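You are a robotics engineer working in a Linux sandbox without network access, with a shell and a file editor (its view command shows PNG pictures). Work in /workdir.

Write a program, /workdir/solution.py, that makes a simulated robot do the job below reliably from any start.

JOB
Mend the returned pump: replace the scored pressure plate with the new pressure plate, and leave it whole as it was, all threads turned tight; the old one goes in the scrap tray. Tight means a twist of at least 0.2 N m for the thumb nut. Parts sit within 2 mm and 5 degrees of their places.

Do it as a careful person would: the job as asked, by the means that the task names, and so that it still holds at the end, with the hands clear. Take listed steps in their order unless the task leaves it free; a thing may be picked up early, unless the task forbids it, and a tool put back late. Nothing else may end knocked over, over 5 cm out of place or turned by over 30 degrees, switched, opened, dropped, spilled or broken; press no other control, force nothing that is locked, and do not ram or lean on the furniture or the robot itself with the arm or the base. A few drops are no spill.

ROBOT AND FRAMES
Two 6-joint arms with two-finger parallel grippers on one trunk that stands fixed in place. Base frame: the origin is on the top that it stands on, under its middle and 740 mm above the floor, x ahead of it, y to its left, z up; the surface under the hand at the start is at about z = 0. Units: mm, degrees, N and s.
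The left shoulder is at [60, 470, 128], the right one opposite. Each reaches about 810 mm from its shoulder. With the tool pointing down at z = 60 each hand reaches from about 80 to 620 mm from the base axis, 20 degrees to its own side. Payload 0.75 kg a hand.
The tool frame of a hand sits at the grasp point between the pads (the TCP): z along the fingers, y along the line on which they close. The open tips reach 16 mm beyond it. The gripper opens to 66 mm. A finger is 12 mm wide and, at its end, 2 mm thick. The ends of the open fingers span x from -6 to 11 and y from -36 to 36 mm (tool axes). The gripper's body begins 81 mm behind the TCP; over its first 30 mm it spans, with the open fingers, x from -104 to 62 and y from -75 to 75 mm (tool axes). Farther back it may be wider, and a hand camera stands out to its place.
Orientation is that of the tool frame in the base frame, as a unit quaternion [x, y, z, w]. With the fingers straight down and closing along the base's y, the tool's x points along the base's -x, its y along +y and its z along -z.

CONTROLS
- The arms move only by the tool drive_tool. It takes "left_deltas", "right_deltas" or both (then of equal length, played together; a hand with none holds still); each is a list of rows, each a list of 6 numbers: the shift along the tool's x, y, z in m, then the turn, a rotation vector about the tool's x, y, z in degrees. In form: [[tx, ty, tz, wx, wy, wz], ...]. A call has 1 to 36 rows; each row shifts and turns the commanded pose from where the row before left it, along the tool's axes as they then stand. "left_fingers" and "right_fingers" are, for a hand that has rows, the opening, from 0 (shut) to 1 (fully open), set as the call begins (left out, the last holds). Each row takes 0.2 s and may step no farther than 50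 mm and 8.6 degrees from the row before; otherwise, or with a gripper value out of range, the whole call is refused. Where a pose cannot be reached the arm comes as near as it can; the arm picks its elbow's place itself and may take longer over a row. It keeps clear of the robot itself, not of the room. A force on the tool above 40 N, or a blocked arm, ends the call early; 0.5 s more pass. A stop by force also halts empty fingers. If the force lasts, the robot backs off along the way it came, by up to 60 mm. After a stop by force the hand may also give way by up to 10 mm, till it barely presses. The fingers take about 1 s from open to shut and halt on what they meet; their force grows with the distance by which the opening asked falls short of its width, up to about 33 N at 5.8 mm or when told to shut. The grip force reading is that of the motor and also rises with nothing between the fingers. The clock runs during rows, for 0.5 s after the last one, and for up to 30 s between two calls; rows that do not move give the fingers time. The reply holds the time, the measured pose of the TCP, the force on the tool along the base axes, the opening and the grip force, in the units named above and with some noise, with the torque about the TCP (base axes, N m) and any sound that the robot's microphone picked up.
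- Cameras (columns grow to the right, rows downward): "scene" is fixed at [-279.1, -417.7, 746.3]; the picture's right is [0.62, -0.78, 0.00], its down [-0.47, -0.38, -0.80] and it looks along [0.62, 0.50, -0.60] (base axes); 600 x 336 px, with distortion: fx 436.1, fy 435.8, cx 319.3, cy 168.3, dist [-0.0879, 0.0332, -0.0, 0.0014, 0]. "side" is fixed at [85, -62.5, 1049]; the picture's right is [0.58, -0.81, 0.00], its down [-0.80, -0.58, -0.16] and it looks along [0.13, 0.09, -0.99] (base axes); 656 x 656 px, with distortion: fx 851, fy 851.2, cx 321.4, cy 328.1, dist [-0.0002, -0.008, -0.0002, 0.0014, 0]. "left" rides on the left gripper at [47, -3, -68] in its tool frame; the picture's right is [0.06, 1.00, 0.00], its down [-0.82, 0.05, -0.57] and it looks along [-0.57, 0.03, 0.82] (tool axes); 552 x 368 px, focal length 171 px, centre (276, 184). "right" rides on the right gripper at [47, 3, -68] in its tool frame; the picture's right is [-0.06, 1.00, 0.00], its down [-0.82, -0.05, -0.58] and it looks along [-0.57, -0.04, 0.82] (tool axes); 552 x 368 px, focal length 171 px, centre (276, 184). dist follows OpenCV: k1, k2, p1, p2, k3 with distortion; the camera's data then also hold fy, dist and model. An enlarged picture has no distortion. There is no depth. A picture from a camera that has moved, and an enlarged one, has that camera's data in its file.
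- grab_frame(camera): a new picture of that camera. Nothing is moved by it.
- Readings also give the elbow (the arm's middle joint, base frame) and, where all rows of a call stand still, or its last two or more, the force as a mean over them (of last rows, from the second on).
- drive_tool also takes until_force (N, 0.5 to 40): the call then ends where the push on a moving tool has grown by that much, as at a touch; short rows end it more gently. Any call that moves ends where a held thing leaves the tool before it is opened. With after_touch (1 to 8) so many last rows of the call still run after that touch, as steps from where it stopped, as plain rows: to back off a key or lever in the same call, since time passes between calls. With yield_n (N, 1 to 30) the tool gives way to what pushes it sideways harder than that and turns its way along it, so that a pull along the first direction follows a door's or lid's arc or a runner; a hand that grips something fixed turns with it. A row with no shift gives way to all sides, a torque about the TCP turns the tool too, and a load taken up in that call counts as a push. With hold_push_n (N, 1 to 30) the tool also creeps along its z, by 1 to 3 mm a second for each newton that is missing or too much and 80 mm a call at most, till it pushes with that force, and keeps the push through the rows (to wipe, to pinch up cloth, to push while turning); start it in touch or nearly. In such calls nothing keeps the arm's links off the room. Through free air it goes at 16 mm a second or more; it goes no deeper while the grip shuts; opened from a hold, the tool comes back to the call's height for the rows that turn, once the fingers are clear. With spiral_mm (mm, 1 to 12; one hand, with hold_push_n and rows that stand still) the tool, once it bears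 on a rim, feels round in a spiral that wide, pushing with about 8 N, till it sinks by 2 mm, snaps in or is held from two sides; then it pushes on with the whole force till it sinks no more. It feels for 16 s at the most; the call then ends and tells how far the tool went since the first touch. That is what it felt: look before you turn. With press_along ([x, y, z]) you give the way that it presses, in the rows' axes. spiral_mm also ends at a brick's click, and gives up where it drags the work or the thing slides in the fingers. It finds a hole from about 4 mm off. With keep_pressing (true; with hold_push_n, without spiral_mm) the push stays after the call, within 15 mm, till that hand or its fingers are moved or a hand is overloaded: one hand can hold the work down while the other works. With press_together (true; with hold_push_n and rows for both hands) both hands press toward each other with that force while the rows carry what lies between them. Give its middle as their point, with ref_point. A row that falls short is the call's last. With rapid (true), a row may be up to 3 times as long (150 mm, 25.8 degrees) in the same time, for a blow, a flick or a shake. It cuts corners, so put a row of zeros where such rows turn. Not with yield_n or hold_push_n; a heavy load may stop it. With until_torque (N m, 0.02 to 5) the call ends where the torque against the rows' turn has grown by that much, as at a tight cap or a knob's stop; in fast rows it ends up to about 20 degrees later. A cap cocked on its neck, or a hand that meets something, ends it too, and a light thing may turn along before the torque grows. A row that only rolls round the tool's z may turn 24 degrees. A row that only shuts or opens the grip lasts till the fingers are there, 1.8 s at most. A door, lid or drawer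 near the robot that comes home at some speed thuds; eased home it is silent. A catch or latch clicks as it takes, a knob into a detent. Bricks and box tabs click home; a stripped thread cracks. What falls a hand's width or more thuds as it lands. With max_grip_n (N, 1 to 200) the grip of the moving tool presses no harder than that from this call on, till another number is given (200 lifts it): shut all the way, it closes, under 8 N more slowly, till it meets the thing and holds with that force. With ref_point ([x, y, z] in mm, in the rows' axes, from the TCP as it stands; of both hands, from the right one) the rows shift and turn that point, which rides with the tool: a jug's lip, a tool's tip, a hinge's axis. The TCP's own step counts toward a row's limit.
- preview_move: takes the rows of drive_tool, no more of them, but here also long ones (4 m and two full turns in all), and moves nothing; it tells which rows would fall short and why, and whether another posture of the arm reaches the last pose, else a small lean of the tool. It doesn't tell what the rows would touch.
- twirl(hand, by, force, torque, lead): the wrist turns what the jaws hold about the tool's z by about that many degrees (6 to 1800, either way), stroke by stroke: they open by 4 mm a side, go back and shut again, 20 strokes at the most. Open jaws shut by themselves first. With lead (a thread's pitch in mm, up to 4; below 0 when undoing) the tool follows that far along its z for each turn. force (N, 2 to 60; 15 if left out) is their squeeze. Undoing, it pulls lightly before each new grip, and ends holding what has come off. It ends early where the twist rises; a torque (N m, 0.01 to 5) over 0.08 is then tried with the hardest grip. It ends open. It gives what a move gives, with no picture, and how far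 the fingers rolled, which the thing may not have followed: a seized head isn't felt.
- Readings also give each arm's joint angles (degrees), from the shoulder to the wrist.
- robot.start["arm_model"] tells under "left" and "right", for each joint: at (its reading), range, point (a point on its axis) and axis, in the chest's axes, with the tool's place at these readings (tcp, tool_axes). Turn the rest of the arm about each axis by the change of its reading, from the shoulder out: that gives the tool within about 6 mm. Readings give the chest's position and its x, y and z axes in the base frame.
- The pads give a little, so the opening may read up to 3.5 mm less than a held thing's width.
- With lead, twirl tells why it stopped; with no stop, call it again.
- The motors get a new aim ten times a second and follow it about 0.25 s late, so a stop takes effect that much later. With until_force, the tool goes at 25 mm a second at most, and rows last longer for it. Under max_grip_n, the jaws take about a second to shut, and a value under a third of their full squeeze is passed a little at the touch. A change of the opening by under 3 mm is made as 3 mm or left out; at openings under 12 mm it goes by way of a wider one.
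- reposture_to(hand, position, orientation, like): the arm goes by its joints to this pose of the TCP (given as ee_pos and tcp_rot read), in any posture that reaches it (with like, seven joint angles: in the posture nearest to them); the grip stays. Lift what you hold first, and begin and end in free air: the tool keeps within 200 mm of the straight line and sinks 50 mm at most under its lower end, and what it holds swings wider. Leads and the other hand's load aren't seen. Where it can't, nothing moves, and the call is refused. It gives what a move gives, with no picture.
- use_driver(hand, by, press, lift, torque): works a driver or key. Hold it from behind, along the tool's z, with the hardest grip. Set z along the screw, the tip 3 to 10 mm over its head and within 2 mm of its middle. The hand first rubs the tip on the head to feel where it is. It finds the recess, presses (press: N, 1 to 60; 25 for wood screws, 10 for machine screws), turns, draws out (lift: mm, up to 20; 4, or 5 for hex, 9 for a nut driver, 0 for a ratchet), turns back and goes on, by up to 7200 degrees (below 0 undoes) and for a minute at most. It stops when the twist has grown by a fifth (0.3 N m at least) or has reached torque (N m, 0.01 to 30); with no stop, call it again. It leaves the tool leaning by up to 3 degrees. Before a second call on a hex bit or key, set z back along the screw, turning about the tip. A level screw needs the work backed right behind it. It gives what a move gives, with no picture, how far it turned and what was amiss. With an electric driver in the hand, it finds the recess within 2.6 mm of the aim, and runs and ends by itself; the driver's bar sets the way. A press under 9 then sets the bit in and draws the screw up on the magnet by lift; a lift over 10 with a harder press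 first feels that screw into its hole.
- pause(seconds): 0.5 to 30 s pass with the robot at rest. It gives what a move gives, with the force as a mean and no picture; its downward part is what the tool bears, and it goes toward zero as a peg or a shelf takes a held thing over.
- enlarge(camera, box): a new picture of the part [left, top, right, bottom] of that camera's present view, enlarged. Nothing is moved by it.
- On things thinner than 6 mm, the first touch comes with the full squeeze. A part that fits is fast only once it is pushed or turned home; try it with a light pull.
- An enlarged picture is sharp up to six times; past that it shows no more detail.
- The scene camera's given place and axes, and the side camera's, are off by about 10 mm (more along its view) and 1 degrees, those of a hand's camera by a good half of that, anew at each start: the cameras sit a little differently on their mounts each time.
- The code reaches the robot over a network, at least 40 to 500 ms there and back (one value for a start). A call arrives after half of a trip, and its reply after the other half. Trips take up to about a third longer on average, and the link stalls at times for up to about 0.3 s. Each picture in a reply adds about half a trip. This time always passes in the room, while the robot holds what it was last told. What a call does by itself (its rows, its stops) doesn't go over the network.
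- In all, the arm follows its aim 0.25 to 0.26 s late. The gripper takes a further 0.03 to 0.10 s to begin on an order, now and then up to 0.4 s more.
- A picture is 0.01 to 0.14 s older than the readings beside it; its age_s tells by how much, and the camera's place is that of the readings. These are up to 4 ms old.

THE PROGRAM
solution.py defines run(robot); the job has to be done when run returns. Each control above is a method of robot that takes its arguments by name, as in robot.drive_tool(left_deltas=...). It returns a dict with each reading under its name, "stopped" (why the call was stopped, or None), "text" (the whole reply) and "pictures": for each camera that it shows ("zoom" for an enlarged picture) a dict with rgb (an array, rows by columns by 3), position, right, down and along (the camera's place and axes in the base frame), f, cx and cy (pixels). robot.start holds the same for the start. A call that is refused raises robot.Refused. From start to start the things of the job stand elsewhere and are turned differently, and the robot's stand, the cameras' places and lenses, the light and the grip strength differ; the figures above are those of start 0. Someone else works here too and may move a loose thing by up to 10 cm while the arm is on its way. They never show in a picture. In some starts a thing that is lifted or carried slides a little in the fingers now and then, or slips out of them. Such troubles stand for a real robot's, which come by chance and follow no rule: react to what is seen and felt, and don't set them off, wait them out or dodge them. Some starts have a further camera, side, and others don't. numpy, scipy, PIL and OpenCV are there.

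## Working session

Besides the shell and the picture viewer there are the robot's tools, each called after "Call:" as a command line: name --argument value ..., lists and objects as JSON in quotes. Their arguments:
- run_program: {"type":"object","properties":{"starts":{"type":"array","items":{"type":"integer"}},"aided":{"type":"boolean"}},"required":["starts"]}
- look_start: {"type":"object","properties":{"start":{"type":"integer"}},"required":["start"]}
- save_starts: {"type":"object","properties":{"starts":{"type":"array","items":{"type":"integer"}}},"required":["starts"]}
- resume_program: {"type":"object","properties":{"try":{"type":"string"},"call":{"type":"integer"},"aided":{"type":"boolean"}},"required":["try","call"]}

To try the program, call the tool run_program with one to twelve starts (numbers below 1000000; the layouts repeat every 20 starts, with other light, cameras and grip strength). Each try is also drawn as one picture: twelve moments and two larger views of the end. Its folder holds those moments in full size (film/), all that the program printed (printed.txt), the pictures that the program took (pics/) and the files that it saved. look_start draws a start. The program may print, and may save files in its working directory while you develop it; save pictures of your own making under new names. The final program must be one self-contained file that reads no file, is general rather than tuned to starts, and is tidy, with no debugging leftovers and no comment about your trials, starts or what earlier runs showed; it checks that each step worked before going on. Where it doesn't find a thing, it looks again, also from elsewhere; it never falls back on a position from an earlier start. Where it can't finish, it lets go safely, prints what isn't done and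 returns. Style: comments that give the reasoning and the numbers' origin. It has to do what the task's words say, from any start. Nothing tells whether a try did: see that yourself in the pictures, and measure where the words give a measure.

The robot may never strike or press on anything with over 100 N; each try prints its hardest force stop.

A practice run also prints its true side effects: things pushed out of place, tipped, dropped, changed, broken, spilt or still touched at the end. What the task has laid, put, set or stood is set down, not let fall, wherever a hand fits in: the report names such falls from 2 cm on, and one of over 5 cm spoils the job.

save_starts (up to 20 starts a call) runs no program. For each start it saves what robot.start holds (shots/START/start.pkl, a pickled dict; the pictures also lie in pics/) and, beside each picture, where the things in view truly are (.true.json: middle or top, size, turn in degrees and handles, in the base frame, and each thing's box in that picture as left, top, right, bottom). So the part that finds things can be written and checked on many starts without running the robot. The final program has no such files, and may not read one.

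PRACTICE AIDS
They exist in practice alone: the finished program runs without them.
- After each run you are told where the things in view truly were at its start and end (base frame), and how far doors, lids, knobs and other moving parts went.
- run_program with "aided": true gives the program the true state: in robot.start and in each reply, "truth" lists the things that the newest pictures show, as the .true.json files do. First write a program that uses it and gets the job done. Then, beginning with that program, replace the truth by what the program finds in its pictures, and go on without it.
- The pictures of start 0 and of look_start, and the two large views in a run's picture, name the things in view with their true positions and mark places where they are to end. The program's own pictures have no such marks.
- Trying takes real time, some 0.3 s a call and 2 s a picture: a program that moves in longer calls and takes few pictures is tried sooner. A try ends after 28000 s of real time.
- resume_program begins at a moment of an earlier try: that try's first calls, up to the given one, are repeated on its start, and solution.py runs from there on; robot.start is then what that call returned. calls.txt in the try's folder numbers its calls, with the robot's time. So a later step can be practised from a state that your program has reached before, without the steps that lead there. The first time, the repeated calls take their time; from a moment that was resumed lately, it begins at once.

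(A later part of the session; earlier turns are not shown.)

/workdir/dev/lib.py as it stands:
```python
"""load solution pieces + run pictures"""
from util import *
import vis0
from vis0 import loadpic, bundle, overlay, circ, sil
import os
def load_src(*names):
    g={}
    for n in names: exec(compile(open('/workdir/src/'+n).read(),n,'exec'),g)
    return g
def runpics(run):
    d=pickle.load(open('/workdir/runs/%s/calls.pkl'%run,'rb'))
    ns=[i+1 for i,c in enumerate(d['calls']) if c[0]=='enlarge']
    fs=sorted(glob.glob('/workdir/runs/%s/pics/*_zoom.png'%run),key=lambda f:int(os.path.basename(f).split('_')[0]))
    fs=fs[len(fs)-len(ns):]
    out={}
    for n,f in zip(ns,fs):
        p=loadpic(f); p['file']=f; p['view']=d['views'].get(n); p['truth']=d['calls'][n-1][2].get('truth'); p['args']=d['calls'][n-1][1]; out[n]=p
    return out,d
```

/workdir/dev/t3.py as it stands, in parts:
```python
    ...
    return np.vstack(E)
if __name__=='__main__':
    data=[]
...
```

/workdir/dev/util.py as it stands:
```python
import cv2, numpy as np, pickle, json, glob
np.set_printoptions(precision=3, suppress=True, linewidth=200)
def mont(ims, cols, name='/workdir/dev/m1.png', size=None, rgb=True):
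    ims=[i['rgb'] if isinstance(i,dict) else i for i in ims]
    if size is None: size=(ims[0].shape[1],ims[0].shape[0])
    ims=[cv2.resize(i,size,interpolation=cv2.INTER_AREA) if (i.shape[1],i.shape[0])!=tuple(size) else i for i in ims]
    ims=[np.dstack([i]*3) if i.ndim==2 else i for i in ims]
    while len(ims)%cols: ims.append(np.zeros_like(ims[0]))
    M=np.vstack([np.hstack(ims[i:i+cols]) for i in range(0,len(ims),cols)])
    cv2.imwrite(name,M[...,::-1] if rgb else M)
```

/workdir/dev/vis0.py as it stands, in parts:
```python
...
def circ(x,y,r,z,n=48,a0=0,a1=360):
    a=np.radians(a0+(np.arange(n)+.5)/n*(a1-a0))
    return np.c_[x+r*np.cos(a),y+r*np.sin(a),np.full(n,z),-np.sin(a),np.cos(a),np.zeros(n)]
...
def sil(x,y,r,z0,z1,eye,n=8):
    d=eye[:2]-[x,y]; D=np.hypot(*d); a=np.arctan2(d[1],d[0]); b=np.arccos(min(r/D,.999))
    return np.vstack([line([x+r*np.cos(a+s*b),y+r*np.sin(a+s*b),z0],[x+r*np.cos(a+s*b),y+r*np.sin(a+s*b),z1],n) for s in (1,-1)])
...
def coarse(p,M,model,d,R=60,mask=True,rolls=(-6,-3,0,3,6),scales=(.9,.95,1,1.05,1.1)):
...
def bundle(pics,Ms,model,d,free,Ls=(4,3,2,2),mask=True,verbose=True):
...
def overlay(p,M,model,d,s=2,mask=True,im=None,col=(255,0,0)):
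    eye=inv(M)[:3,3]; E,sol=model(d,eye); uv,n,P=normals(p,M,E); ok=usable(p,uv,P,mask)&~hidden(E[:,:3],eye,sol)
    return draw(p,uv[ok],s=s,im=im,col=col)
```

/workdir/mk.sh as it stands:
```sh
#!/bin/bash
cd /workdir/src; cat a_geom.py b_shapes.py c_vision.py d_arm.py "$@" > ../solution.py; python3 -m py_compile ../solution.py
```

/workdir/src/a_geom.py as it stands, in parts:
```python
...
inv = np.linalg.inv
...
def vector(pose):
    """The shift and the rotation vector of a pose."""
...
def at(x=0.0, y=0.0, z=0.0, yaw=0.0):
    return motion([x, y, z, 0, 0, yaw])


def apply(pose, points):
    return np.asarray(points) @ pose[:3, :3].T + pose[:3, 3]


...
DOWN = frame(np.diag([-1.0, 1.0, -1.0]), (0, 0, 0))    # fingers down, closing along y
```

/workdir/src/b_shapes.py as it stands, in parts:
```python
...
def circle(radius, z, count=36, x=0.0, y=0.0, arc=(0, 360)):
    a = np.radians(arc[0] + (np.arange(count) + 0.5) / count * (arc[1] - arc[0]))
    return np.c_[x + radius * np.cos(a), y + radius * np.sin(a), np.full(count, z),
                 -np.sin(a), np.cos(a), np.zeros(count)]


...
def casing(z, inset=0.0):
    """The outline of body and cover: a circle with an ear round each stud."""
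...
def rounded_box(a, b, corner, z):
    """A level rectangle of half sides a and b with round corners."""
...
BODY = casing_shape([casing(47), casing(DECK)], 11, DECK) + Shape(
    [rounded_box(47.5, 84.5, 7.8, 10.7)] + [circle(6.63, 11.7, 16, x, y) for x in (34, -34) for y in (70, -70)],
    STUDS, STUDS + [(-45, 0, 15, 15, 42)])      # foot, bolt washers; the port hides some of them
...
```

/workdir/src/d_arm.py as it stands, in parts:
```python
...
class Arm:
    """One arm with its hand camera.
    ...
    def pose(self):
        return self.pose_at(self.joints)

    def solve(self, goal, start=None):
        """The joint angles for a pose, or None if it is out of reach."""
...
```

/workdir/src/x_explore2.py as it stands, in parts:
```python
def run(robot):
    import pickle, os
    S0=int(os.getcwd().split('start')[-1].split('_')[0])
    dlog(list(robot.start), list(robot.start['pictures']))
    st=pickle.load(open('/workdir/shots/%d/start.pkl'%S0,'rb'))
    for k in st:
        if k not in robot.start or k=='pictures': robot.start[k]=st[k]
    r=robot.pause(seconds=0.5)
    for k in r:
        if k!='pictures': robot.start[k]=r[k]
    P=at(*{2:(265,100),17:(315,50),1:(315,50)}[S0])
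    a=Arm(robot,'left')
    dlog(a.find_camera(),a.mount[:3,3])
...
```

View /workdir/dev/m1.png

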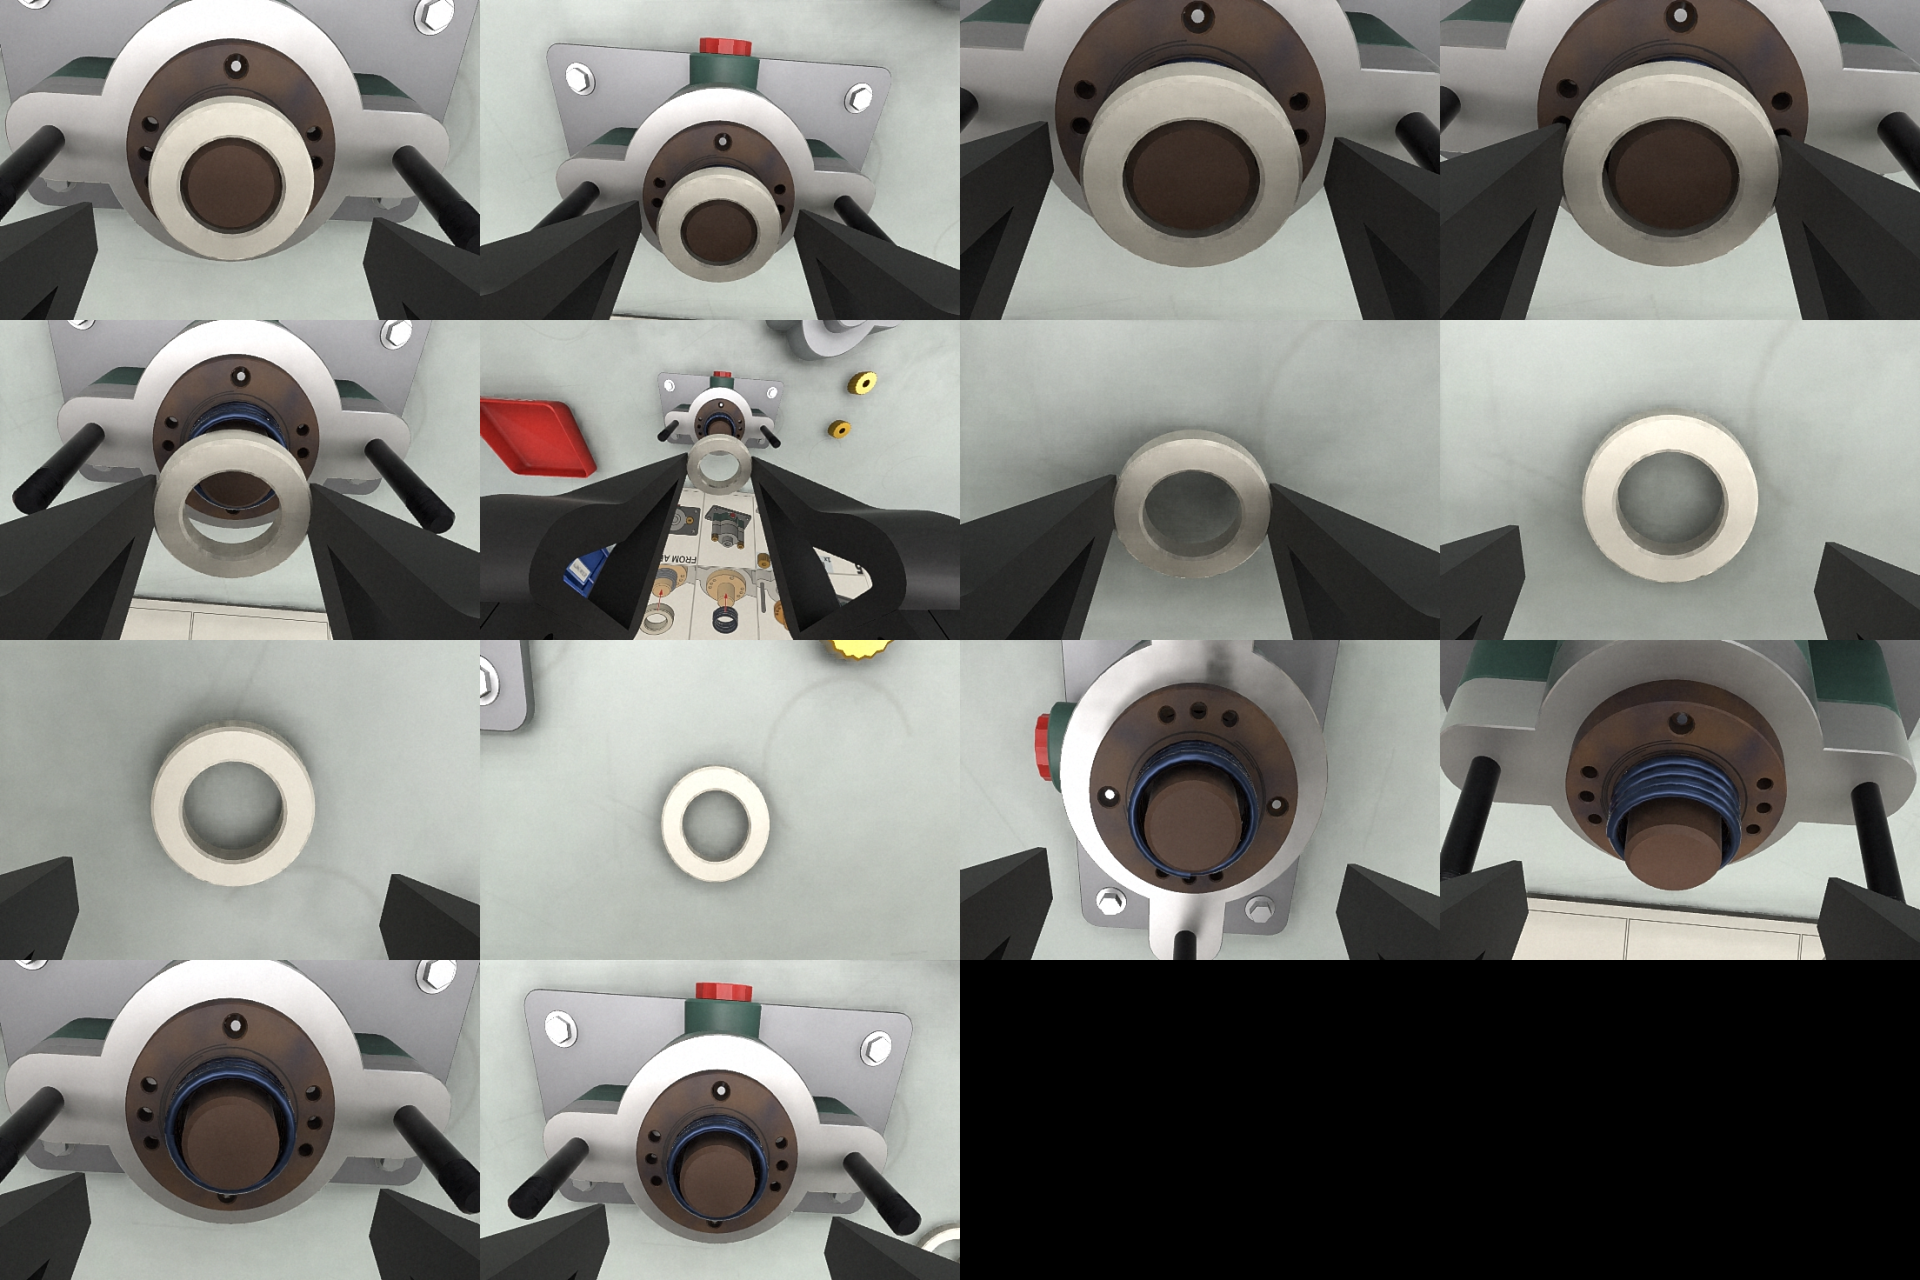

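View /workdir/dev/m2.png

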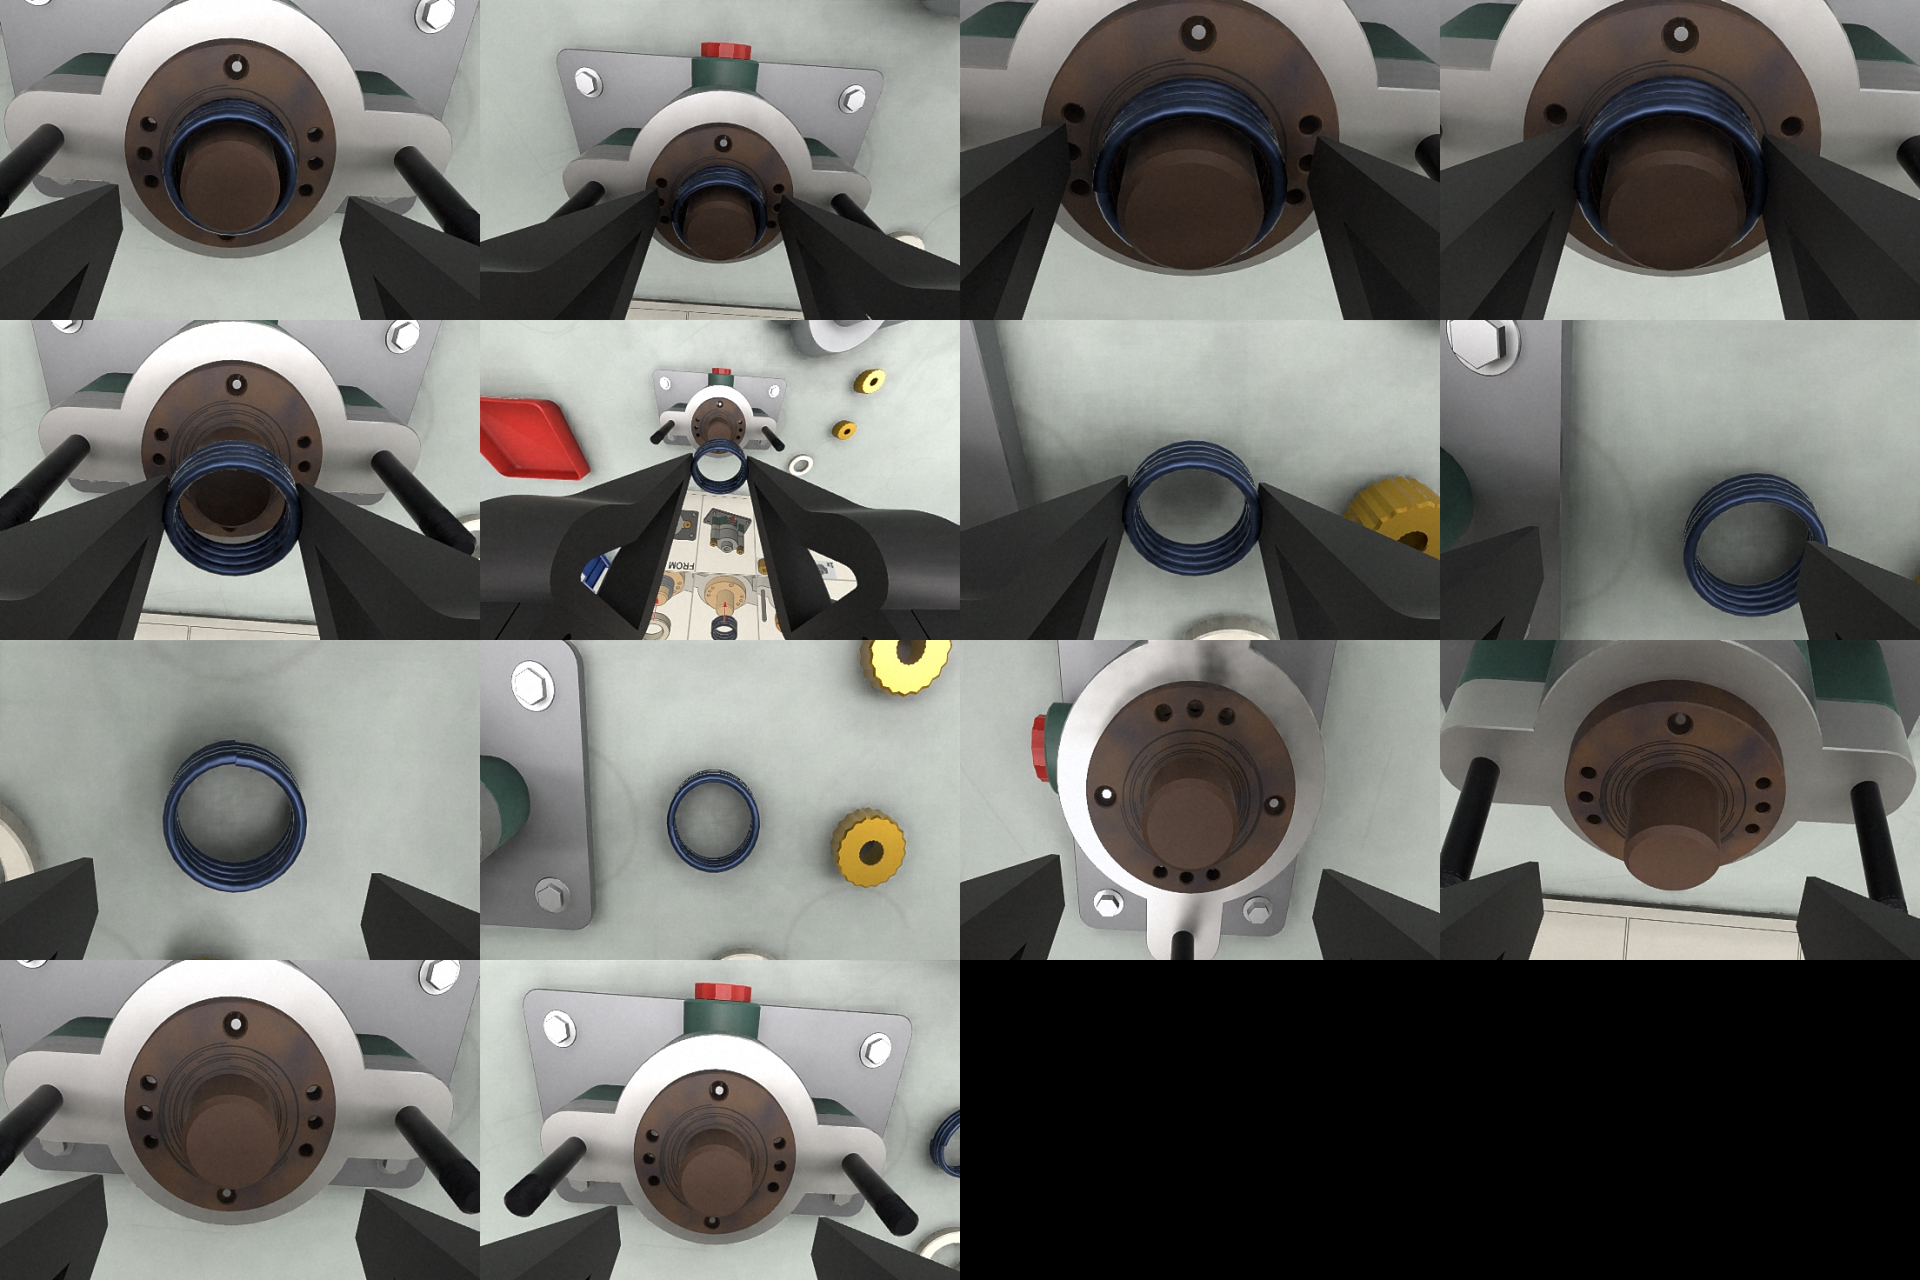

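View /workdir/dev/m3.png

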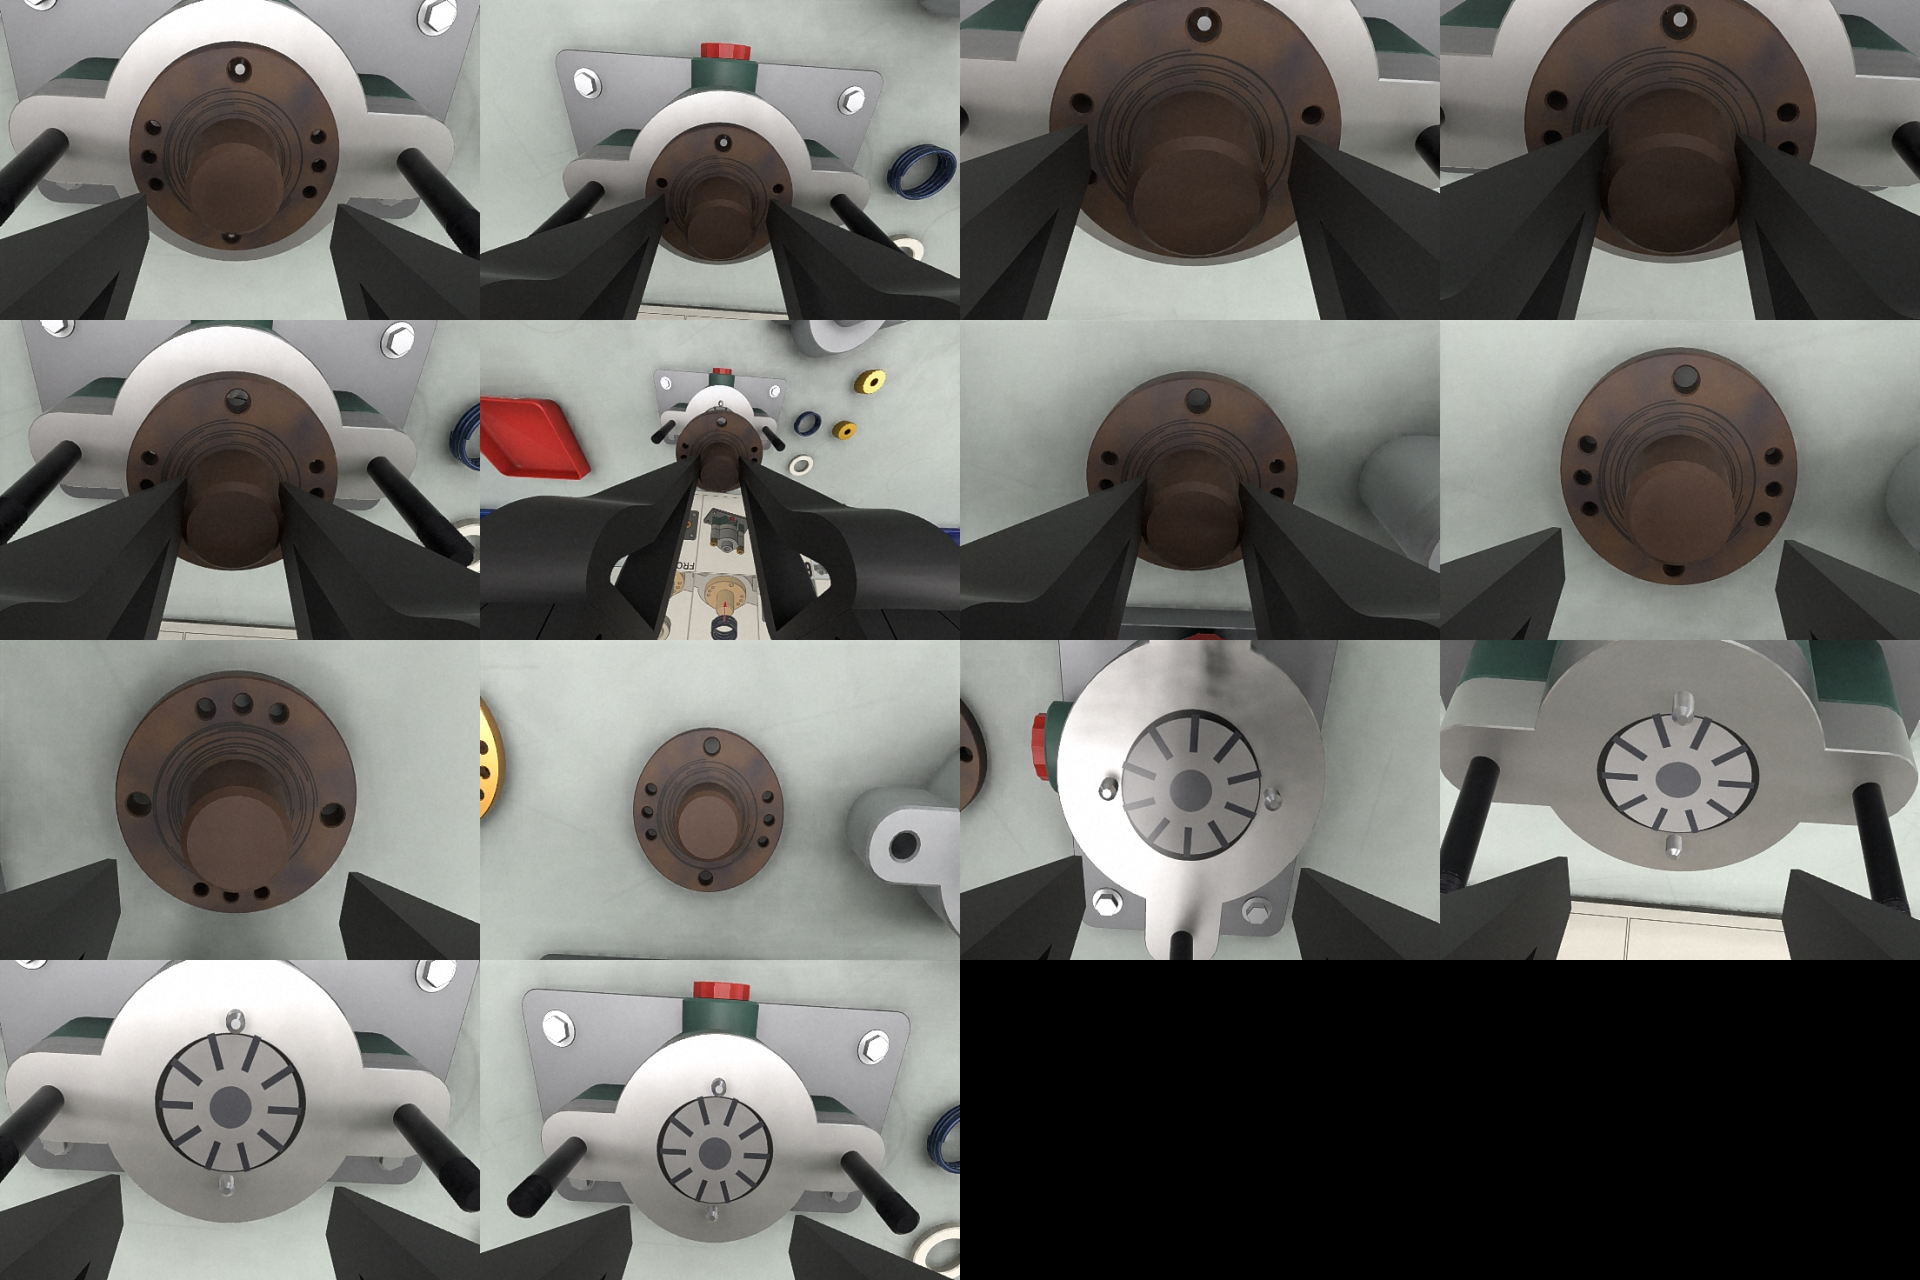

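```bash
cd /workdir/dev && cat > m_in2.py <<'EOF'
from lib import *
globals().update(load_src('a_geom.py','b_shapes.py','c_vision.py'))
P,dd=runpics('009_start2')
def get(ns,c): return [P[n] for n in ns],[inv(P[n]['view']['camera'])@at(*c) for n in ns]
base=[casing(47),casing(66),rounded_box(47.5,84.5,7.8,10.7)]+[circle(6.63, 11.7, 16, x, y) for x in (34, -34) for y in (70, -70)]
out=[]
def model(d,eye):
    E=list(base)+[circ(0,0,d['pr'],66,60),circ(0,0,d['pr'],d['pz'],60),circ(0,0,d['br'],d['bz'],60),circ(0,0,d['b'],d['bz2'],60),sil(0,0,d['b'],75,94,eye,10)]
    for s in (1,-1):
        E+=[circ(s*d['dx%d'%s],d['dy%d'%s],d['dr%d'%s],d['hz'],30)]
        for a in (-20,0,20): E.append(circ(d['hx']*np.sin(np.radians(a)),s*d['hx']*np.cos(np.radians(a)),d['hr'],d['hz'],16))
    return np.vstack(E),BODY.solids+[(0,0,d['pr'],66,d['pz']),(0,0,d['b'],75,d['bz2'])]
d={'pr':29,'pz':75,'br':10.5,'bz':96.3,'b':12,'bz2':94.8,'hz':75,'hx':23.5,'hr':1.9,'dx1':23.5,'dx-1':23.5,'dy1':0,'dy-1':0,'dr1':2.6,'dr-1':3}
pics,Ms=get([97,99,101,102,105,106,123],(315,100))
Ms,d=bundle(pics,Ms,model,d,[],Ls=(8,6,4),mask=False); Ms,d=bundle(pics,Ms,model,d,list(d),Ls=(4,3,2,2),mask=False)
out.append(overlay(pics[0],Ms[0],model,d,mask=False))
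def model(d,eye):
    E=list(base)
    for s in (1,-1):
        E+=[circ(s*d['dx%d'%s],0,d['dr%d'%s],66,30),sil(s*d['dx%d'%s],0,d['dr%d'%s],66,70,eye,5),circ(s*d['dx%d'%s],0,d['dt%d'%s],d['dz'],30)]
    return np.vstack(E),BODY.solids+[(s*d['dx%d'%s],0,d['dr%d'%s],66,70) for s in (1,-1)]
d={'dx1':23.5,'dx-1':23.5,'dr1':2,'dr-1':2.5,'dt1':1,'dt-1':1.25,'dz':72}
pics,Ms=get([148,150,152,153],(315,100))
Ms,d=bundle(pics,Ms,model,d,[],Ls=(8,6,4)); Ms,d=bundle(pics,Ms,model,d,list(d),Ls=(3,3,2,2))
out.append(overlay(pics[1],Ms[1],model,d,s=4)[200:936,550:1654])
# spring on the pump
def model(d,eye):
    E=list(base)+[circ(0,0,29,75,60),circ(0,0,d['ro'],d['zt'],60),circ(0,0,d['ro'],d['zb'],60),circ(0,0,d['ri'],d['zt'],60)]
    return np.vstack(E),BODY.solids+[(0,0,29,66,75),(0,0,12,75,95),(0,0,d['ro'],d['zb'],d['zt'],d['ri'])]
d=dict(ro=17,ri=14,zt=87.5,zb=76.5)
pics,Ms=get([45,47,49,50,53,54,65],(315,100))
Ms,d=bundle(pics,Ms,model,d,[],Ls=(8,6,4),mask=False); Ms,d=bundle(pics,Ms,model,d,list(d),Ls=(4,3,2,2),mask=False)
out.append(overlay(pics[1],Ms[1],model,d,mask=False))
def model(d,eye):
    E=[circ(0,0,r,z,60) for r in (17,d['ri']) for z in (1.5,d['zt'])]
    return np.vstack(E),[(0,0,17,1.5,d['zt'],d['ri'])]
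d=dict(ri=14,zt=12.5)
pics,Ms=get([91,93,95],(319,231)); Ms=[vis0.coarse(p,M,model,d,rolls=(0,),scales=(.97,1,1.03)) for p,M in zip(pics,Ms)]
Ms,d=bundle(pics,Ms,model,d,[],Ls=(6,4),mask=False); Ms,d=bundle(pics,Ms,model,d,list(d),Ls=(4,3,2,2),mask=False)
print([vector(p['view']['camera']@M) for p,M in zip(pics,Ms)])
out.append(overlay(pics[1],Ms[1],model,d,mask=False))
def model(d,eye):
    E=[circ(0,0,r,z,60) for r in (20,d['ri']) for z in (d['c'],d['h']-d['c'])]+[circ(0,0,20-d['c'],d['h'],60),circ(0,0,d['ri']+d['c'],d['h'],60)]
    return np.vstack(E),[(0,0,20,d['c'],d['h']-d['c'],d['ri'])]
d=dict(ri=12.4,h=8,c=.8)
pics,Ms=get([39,41,43],(390,249)); Ms=[vis0.coarse(p,M,model,d,rolls=(0,),scales=(.97,1,1.03)) for p,M in zip(pics,Ms)]
Ms,d=bundle(pics,Ms,model,d,[],Ls=(4,3),mask=False); Ms,d=bundle(pics,Ms,model,d,list(d),Ls=(3,2,2),mask=False)
print([vector(p['view']['camera']@M) for p,M in zip(pics,Ms)])
out.append(overlay(pics[1],Ms[1],model,d,mask=False))
# cover holes
P,dd=runpics('008_start2'); ns=sorted(P); print([(n,os.path.basename(P[n]['file'])[:3]) for n in ns])
mont(out,3,size=(660,440))
EOF
python3 m_in2.py
```

```text
med [0.31 0.2  0.3  0.29 0.25 0.26 0.24]

med [0.21 0.22 0.21 0.21 0.18 0.18 0.14]
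pr=29.00(0.01), pz=75.00(0.02), br=10.49(0.01), bz=96.41(0.03), b=12.03(0.01), bz2=94.92(0.03), hz=74.95(0.02), hx=23.56(0.01), hr=1.94(0.00), dx1=23.52(0.02), dx-1=23.69(0.01), dy1=0.13(0.02), dy-1=0.10(0.01), dr1=2.93(0.01), dr-1=2.99(0.01)
med [0.6  0.61 0.43 0.36]

med [0.2  0.21 0.2  0.24]
dx1=23.48(0.02), dx-1=23.67(0.01), dr1=2.34(0.01), dr-1=2.46(0.01), dt1=1.15(0.01), dt-1=1.20(0.01), dz=73.50(0.03)
med [0.47 0.37 0.43 0.36 0.34 0.41 0.47]

med [0.35 0.28 0.39 0.27 0.27 0.31 0.24]
ro=16.96(0.01), ri=14.17(0.01), zt=87.30(0.02), zb=77.03(0.04)
med [6.42 0.73 0.46]

med [0.47 0.5  0.68]
ri=14.32(0.01), zt=11.17(0.07)
[array([317.883, 232.021,  -3.051,  -0.251,   0.537, -40.936]), array([315.339, 226.805,  12.897,   0.219,  -0.072,  25.335]), array([313.537, 230.773,  11.864,   0.161,   1.343,  46.776])]
med [0.1  0.08 0.13]

med [0.07 0.07 0.09]
ri=12.39(0.01), h=7.98(0.04), c=0.82(0.01)
[array([385.303, 250.257,   1.015,  -0.031,  -0.132,  -4.091]), array([385.054, 250.528,   0.827,  -0.061,   0.102,  -4.926]), array([385.95 , 250.225,   0.87 ,  -0.047,   0.048,   0.021])]
[(4, '005'), (6, '008'), (7, '009'), (8, '010'), (10, '012'), (14, '017'), (25, '030'), (46, '059'), (50, '064'), (52, '066'), (58, '073'), (63, '080'), (80, '099'), (105, '130'), (109, '135'), (111, '137'), (117, '143'), (122, '149'), (126, '153'), (128, '156'), (130, '158'), (132, '160'), (134, '162'), (136, '164'), (138, '166'), (141, '170'), (148, '177'), (151, '181'), (152, '182'), (154, '184'), (155, '185'), (157, '187'), (158, '188')]
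```

View /workdir/dev/m1.png

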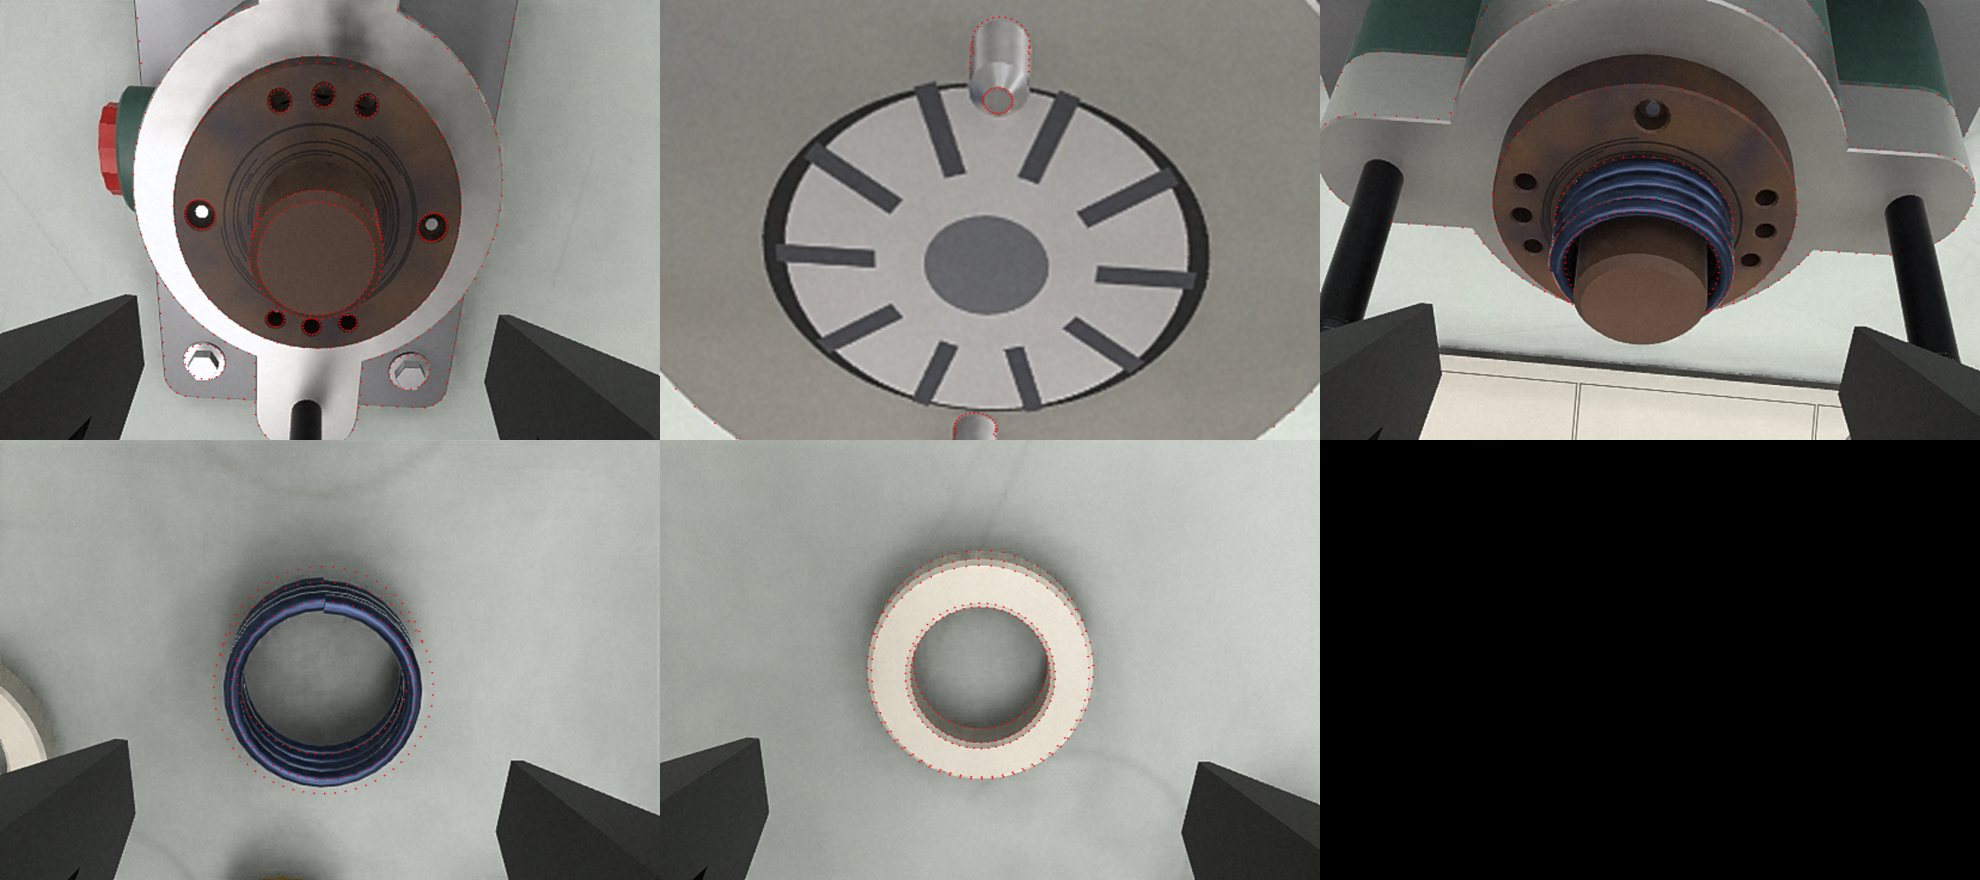

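```bash
cd /workdir/dev && cat > lay.py <<'EOF'
from lib import *
globals().update(load_src('a_geom.py','b_shapes.py','c_vision.py','d_arm.py'))
class R: pass
def truths(s):
    T={}
    for f in glob.glob('/workdir/shots/%d/pics/*.true.json'%s):
        j=json.load(open(f)); j=j if isinstance(j,list) else j.get('things',j)
        for t in j: T.setdefault(t['name'],t)
    return T
def arms(s):
    r=R(); r.start=pickle.load(open('/workdir/shots/%d/start.pkl'%s,'rb')); return Arm(r,'left'),Arm(r,'right')
if __name__=='__main__':
    a,b=arms(0); print(a.limits.T, a.points, a.axes)
    for z in (20,60,130,200,260,300,340,380,420):
        ok=[d for d in range(60,800,10) if a.solve(at(60+d*.6,470-d*.8,z)@DOWN) is not None]
        print(z,ok[:1],ok[-1:])
    ims=[]
    for s in range(20):
        T=truths(s); im=np.full((330,450,3),255,np.uint8); a,b=arms(s)
        px=lambda p:(int(225-p[1]*.42),int(300-p[0]*.42))
        for n,t in T.items():
            if 'centre' not in t: continue
            c=apply(at(*t['centre'],t['yaw']),[(i*t['size'][0]/2,j*t['size'][1]/2,0) for i,j in ((1,1),(1,-1),(-1,-1),(-1,1))])
            cv2.polylines(im,[np.array([px(p) for p in c])],True,{'n':(200,150,0),'s':(255,0,0),'l':(0,0,255)}.get(n[0],(0,0,0)),1)
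        for A in (a,b):
            cv2.circle(im,px(A.points[0]),int(590*.42),(0,180,0),1); cv2.circle(im,px(A.points[0]),42,(0,0,0),1); cv2.drawMarker(im,px(A.pose[:3,3]),(200,0,200),0,8)
        cv2.circle(im,px((0,0)),21,(0,0,0),1); cv2.putText(im,'%d z%d %d'%(s,a.pose[2,3],b.pose[2,3]),(5,20),0,.6,(0,0,0)); im[:,-1]=0; im[-1]=0; ims.append(im)
    mont(ims,4)
EOF
python3 lay.py
```

```text
[[-175. -104.    2. -175. -105. -175.]
 [ 175.   70.  178.  175.  126.  175.]] [[ 60.194 469.988  80.   ]
 [ 60.194 469.988 128.   ]
 [135.376 377.673 409.8  ]
 [258.545 226.448 453.8  ]
 [320.13  150.836 475.9  ]
 [317.831 153.036 276.2  ]] [[ 0.     0.    -1.   ]
 [ 0.775  0.631  0.   ]
 [ 0.775  0.631  0.   ]
 [-0.616  0.756 -0.22 ]
 [ 0.776  0.631 -0.002]
 [ 0.011 -0.011  1.   ]]
20 [60] [590]
60 [60] [590]
130 [60] [570]
200 [60] [540]
260 [60] [500]
300 [60] [470]
340 [90] [420]
380 [170] [340]
420 [] []
```

View /workdir/dev/m1.png

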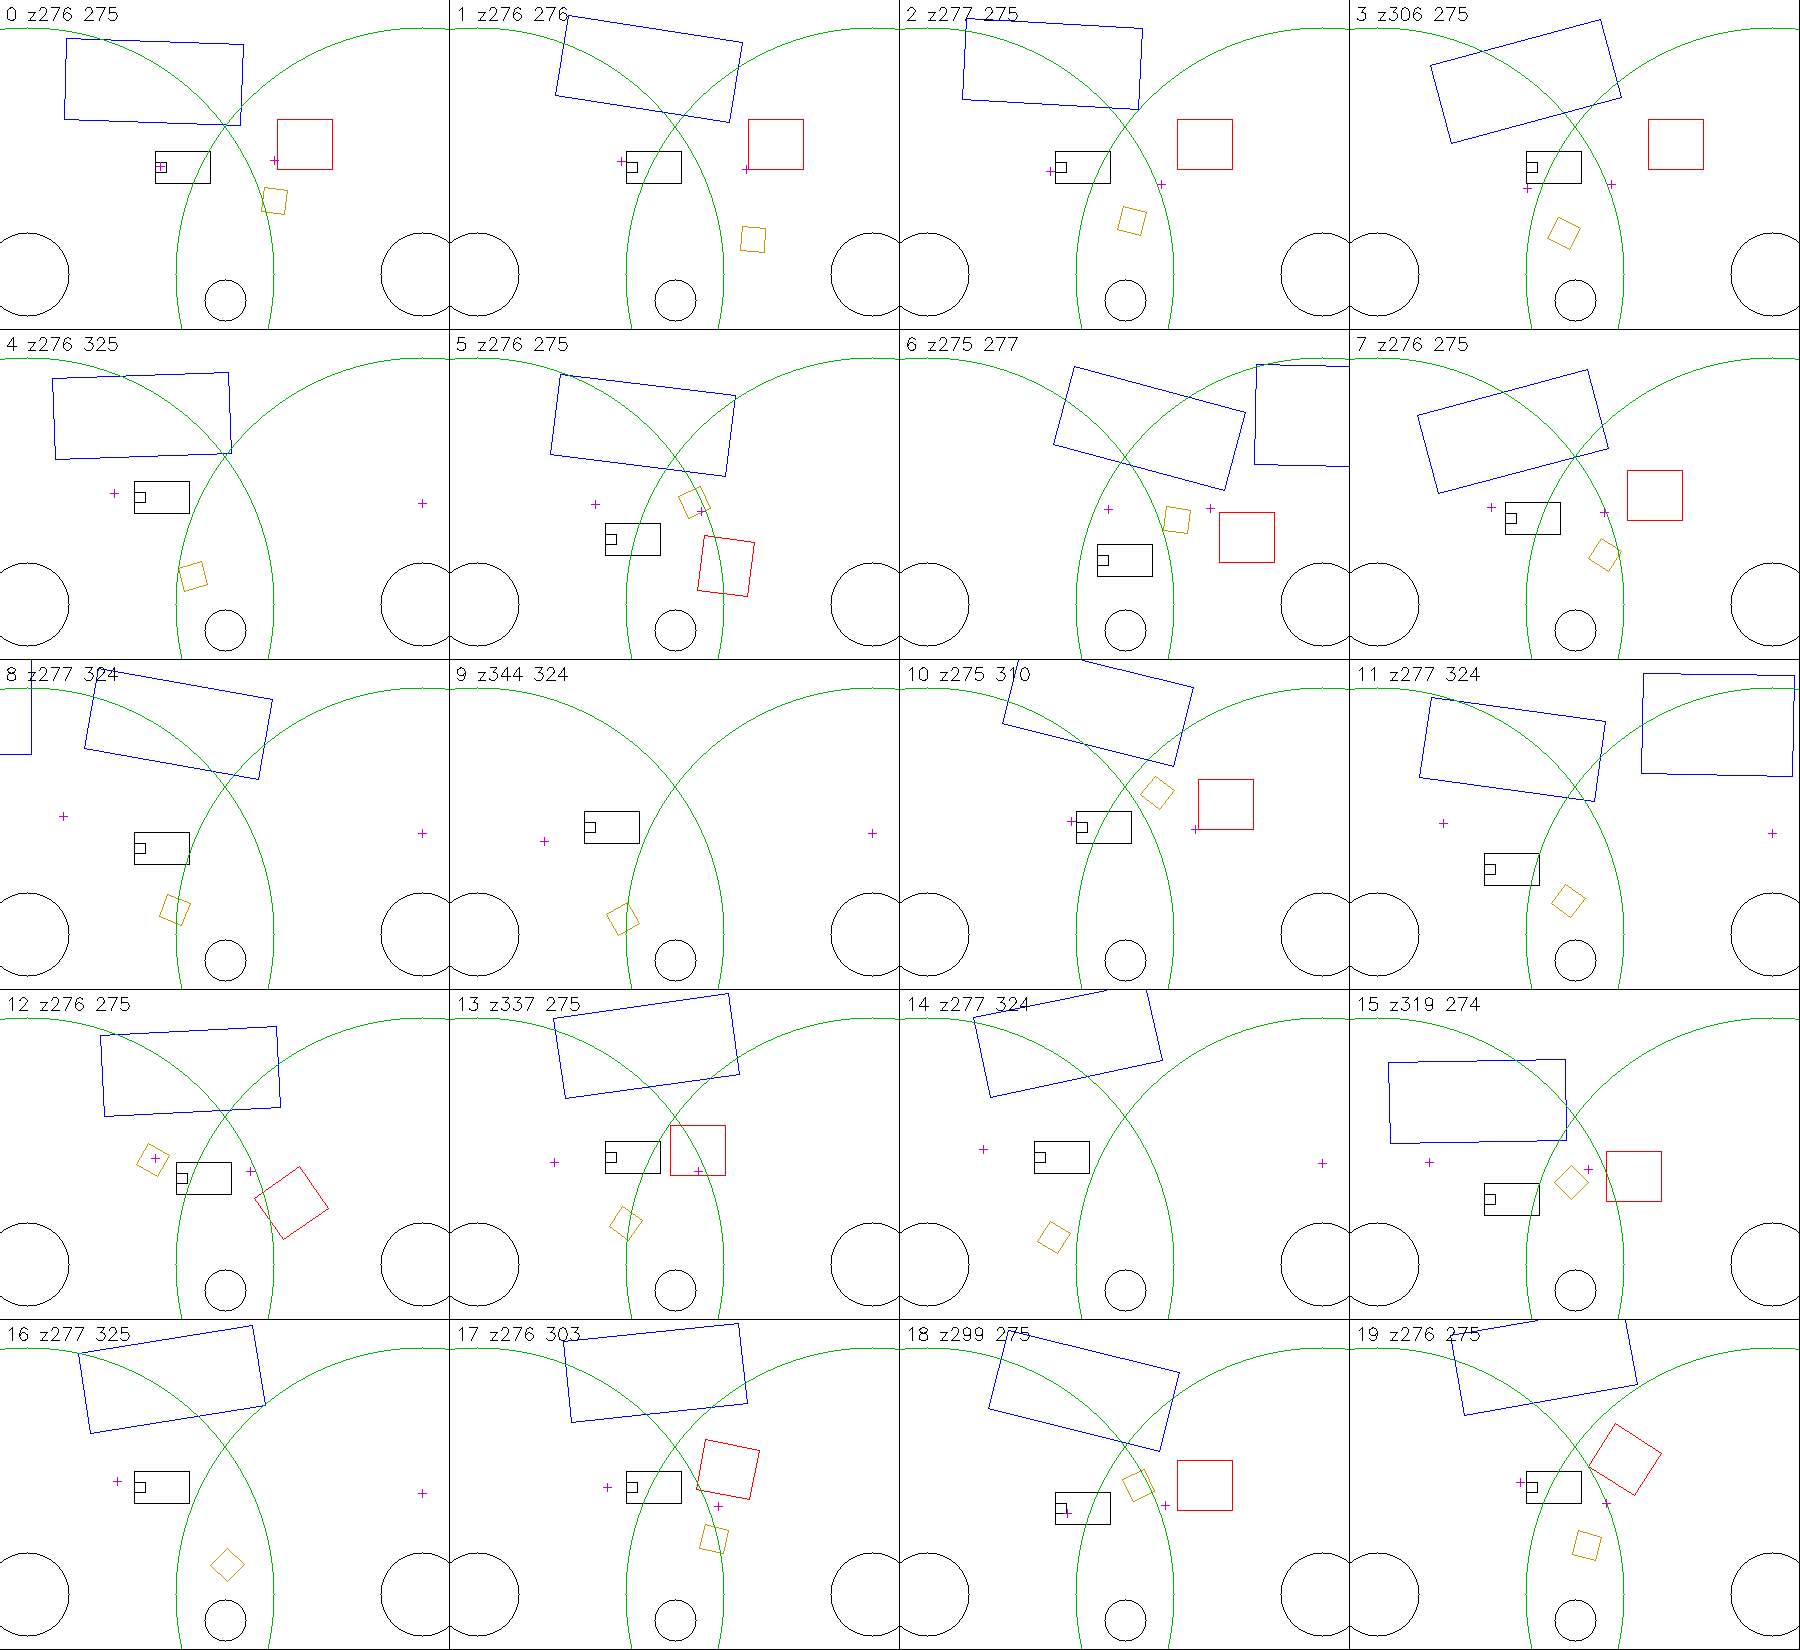

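```bash
cd /workdir/dev && python3 -c "
from lay import *
for s in (4,8,9,11,14,16): print(s,[(n,t.get('centre',t.get('top')),t['yaw']) for n,t in truths(s).items() if n[:5]=='scrap' or n[0]=='l'])
mont([cv2.imread('/workdir/shots/%d/pics/000_side.png'%s) for s in range(20)],5,size=(390,390),rgb=False)
mont([cv2.imread('/workdir/shots/%d/pics/000_%s.png'%(s,c)) for s in (0,4,6,9,13,15) for c in ('scene','left','right')],3,size=(552,320),rgb=False,name='m2.png')
"
```

```text
4 [('scrap', [370.0, -140.0, 4.0], -90.0), ('leaflet', [509.0, 197.0, 133.0], -88.0)]
8 [('scrap', [273.0, -62.0, 4.0], -70.0), ('leaflet', [562.0, 111.0, 133.0], -100.0), ('low stacking crate', [610.0, 640.0, 55.0], -90.0)]
9 [('scrap', [370.0, -140.0, 4.0], -90.0)]
11 [('scrap', [270.0, -140.0, 4.0], -90.0), ('leaflet', [501.0, 148.0, 133.0], -98.0), ('low stacking crate', [560.0, -340.0, 55.0], -91.0)]
14 [('scrap', [370.0, -140.0, 4.0], -90.0), ('leaflet', [597.0, 136.0, 133.0], -78.0)]
16 [('scrap', [370.0, -140.0, 4.0], -90.0), ('leaflet', [573.0, 127.0, 133.0], -81.0)]
```

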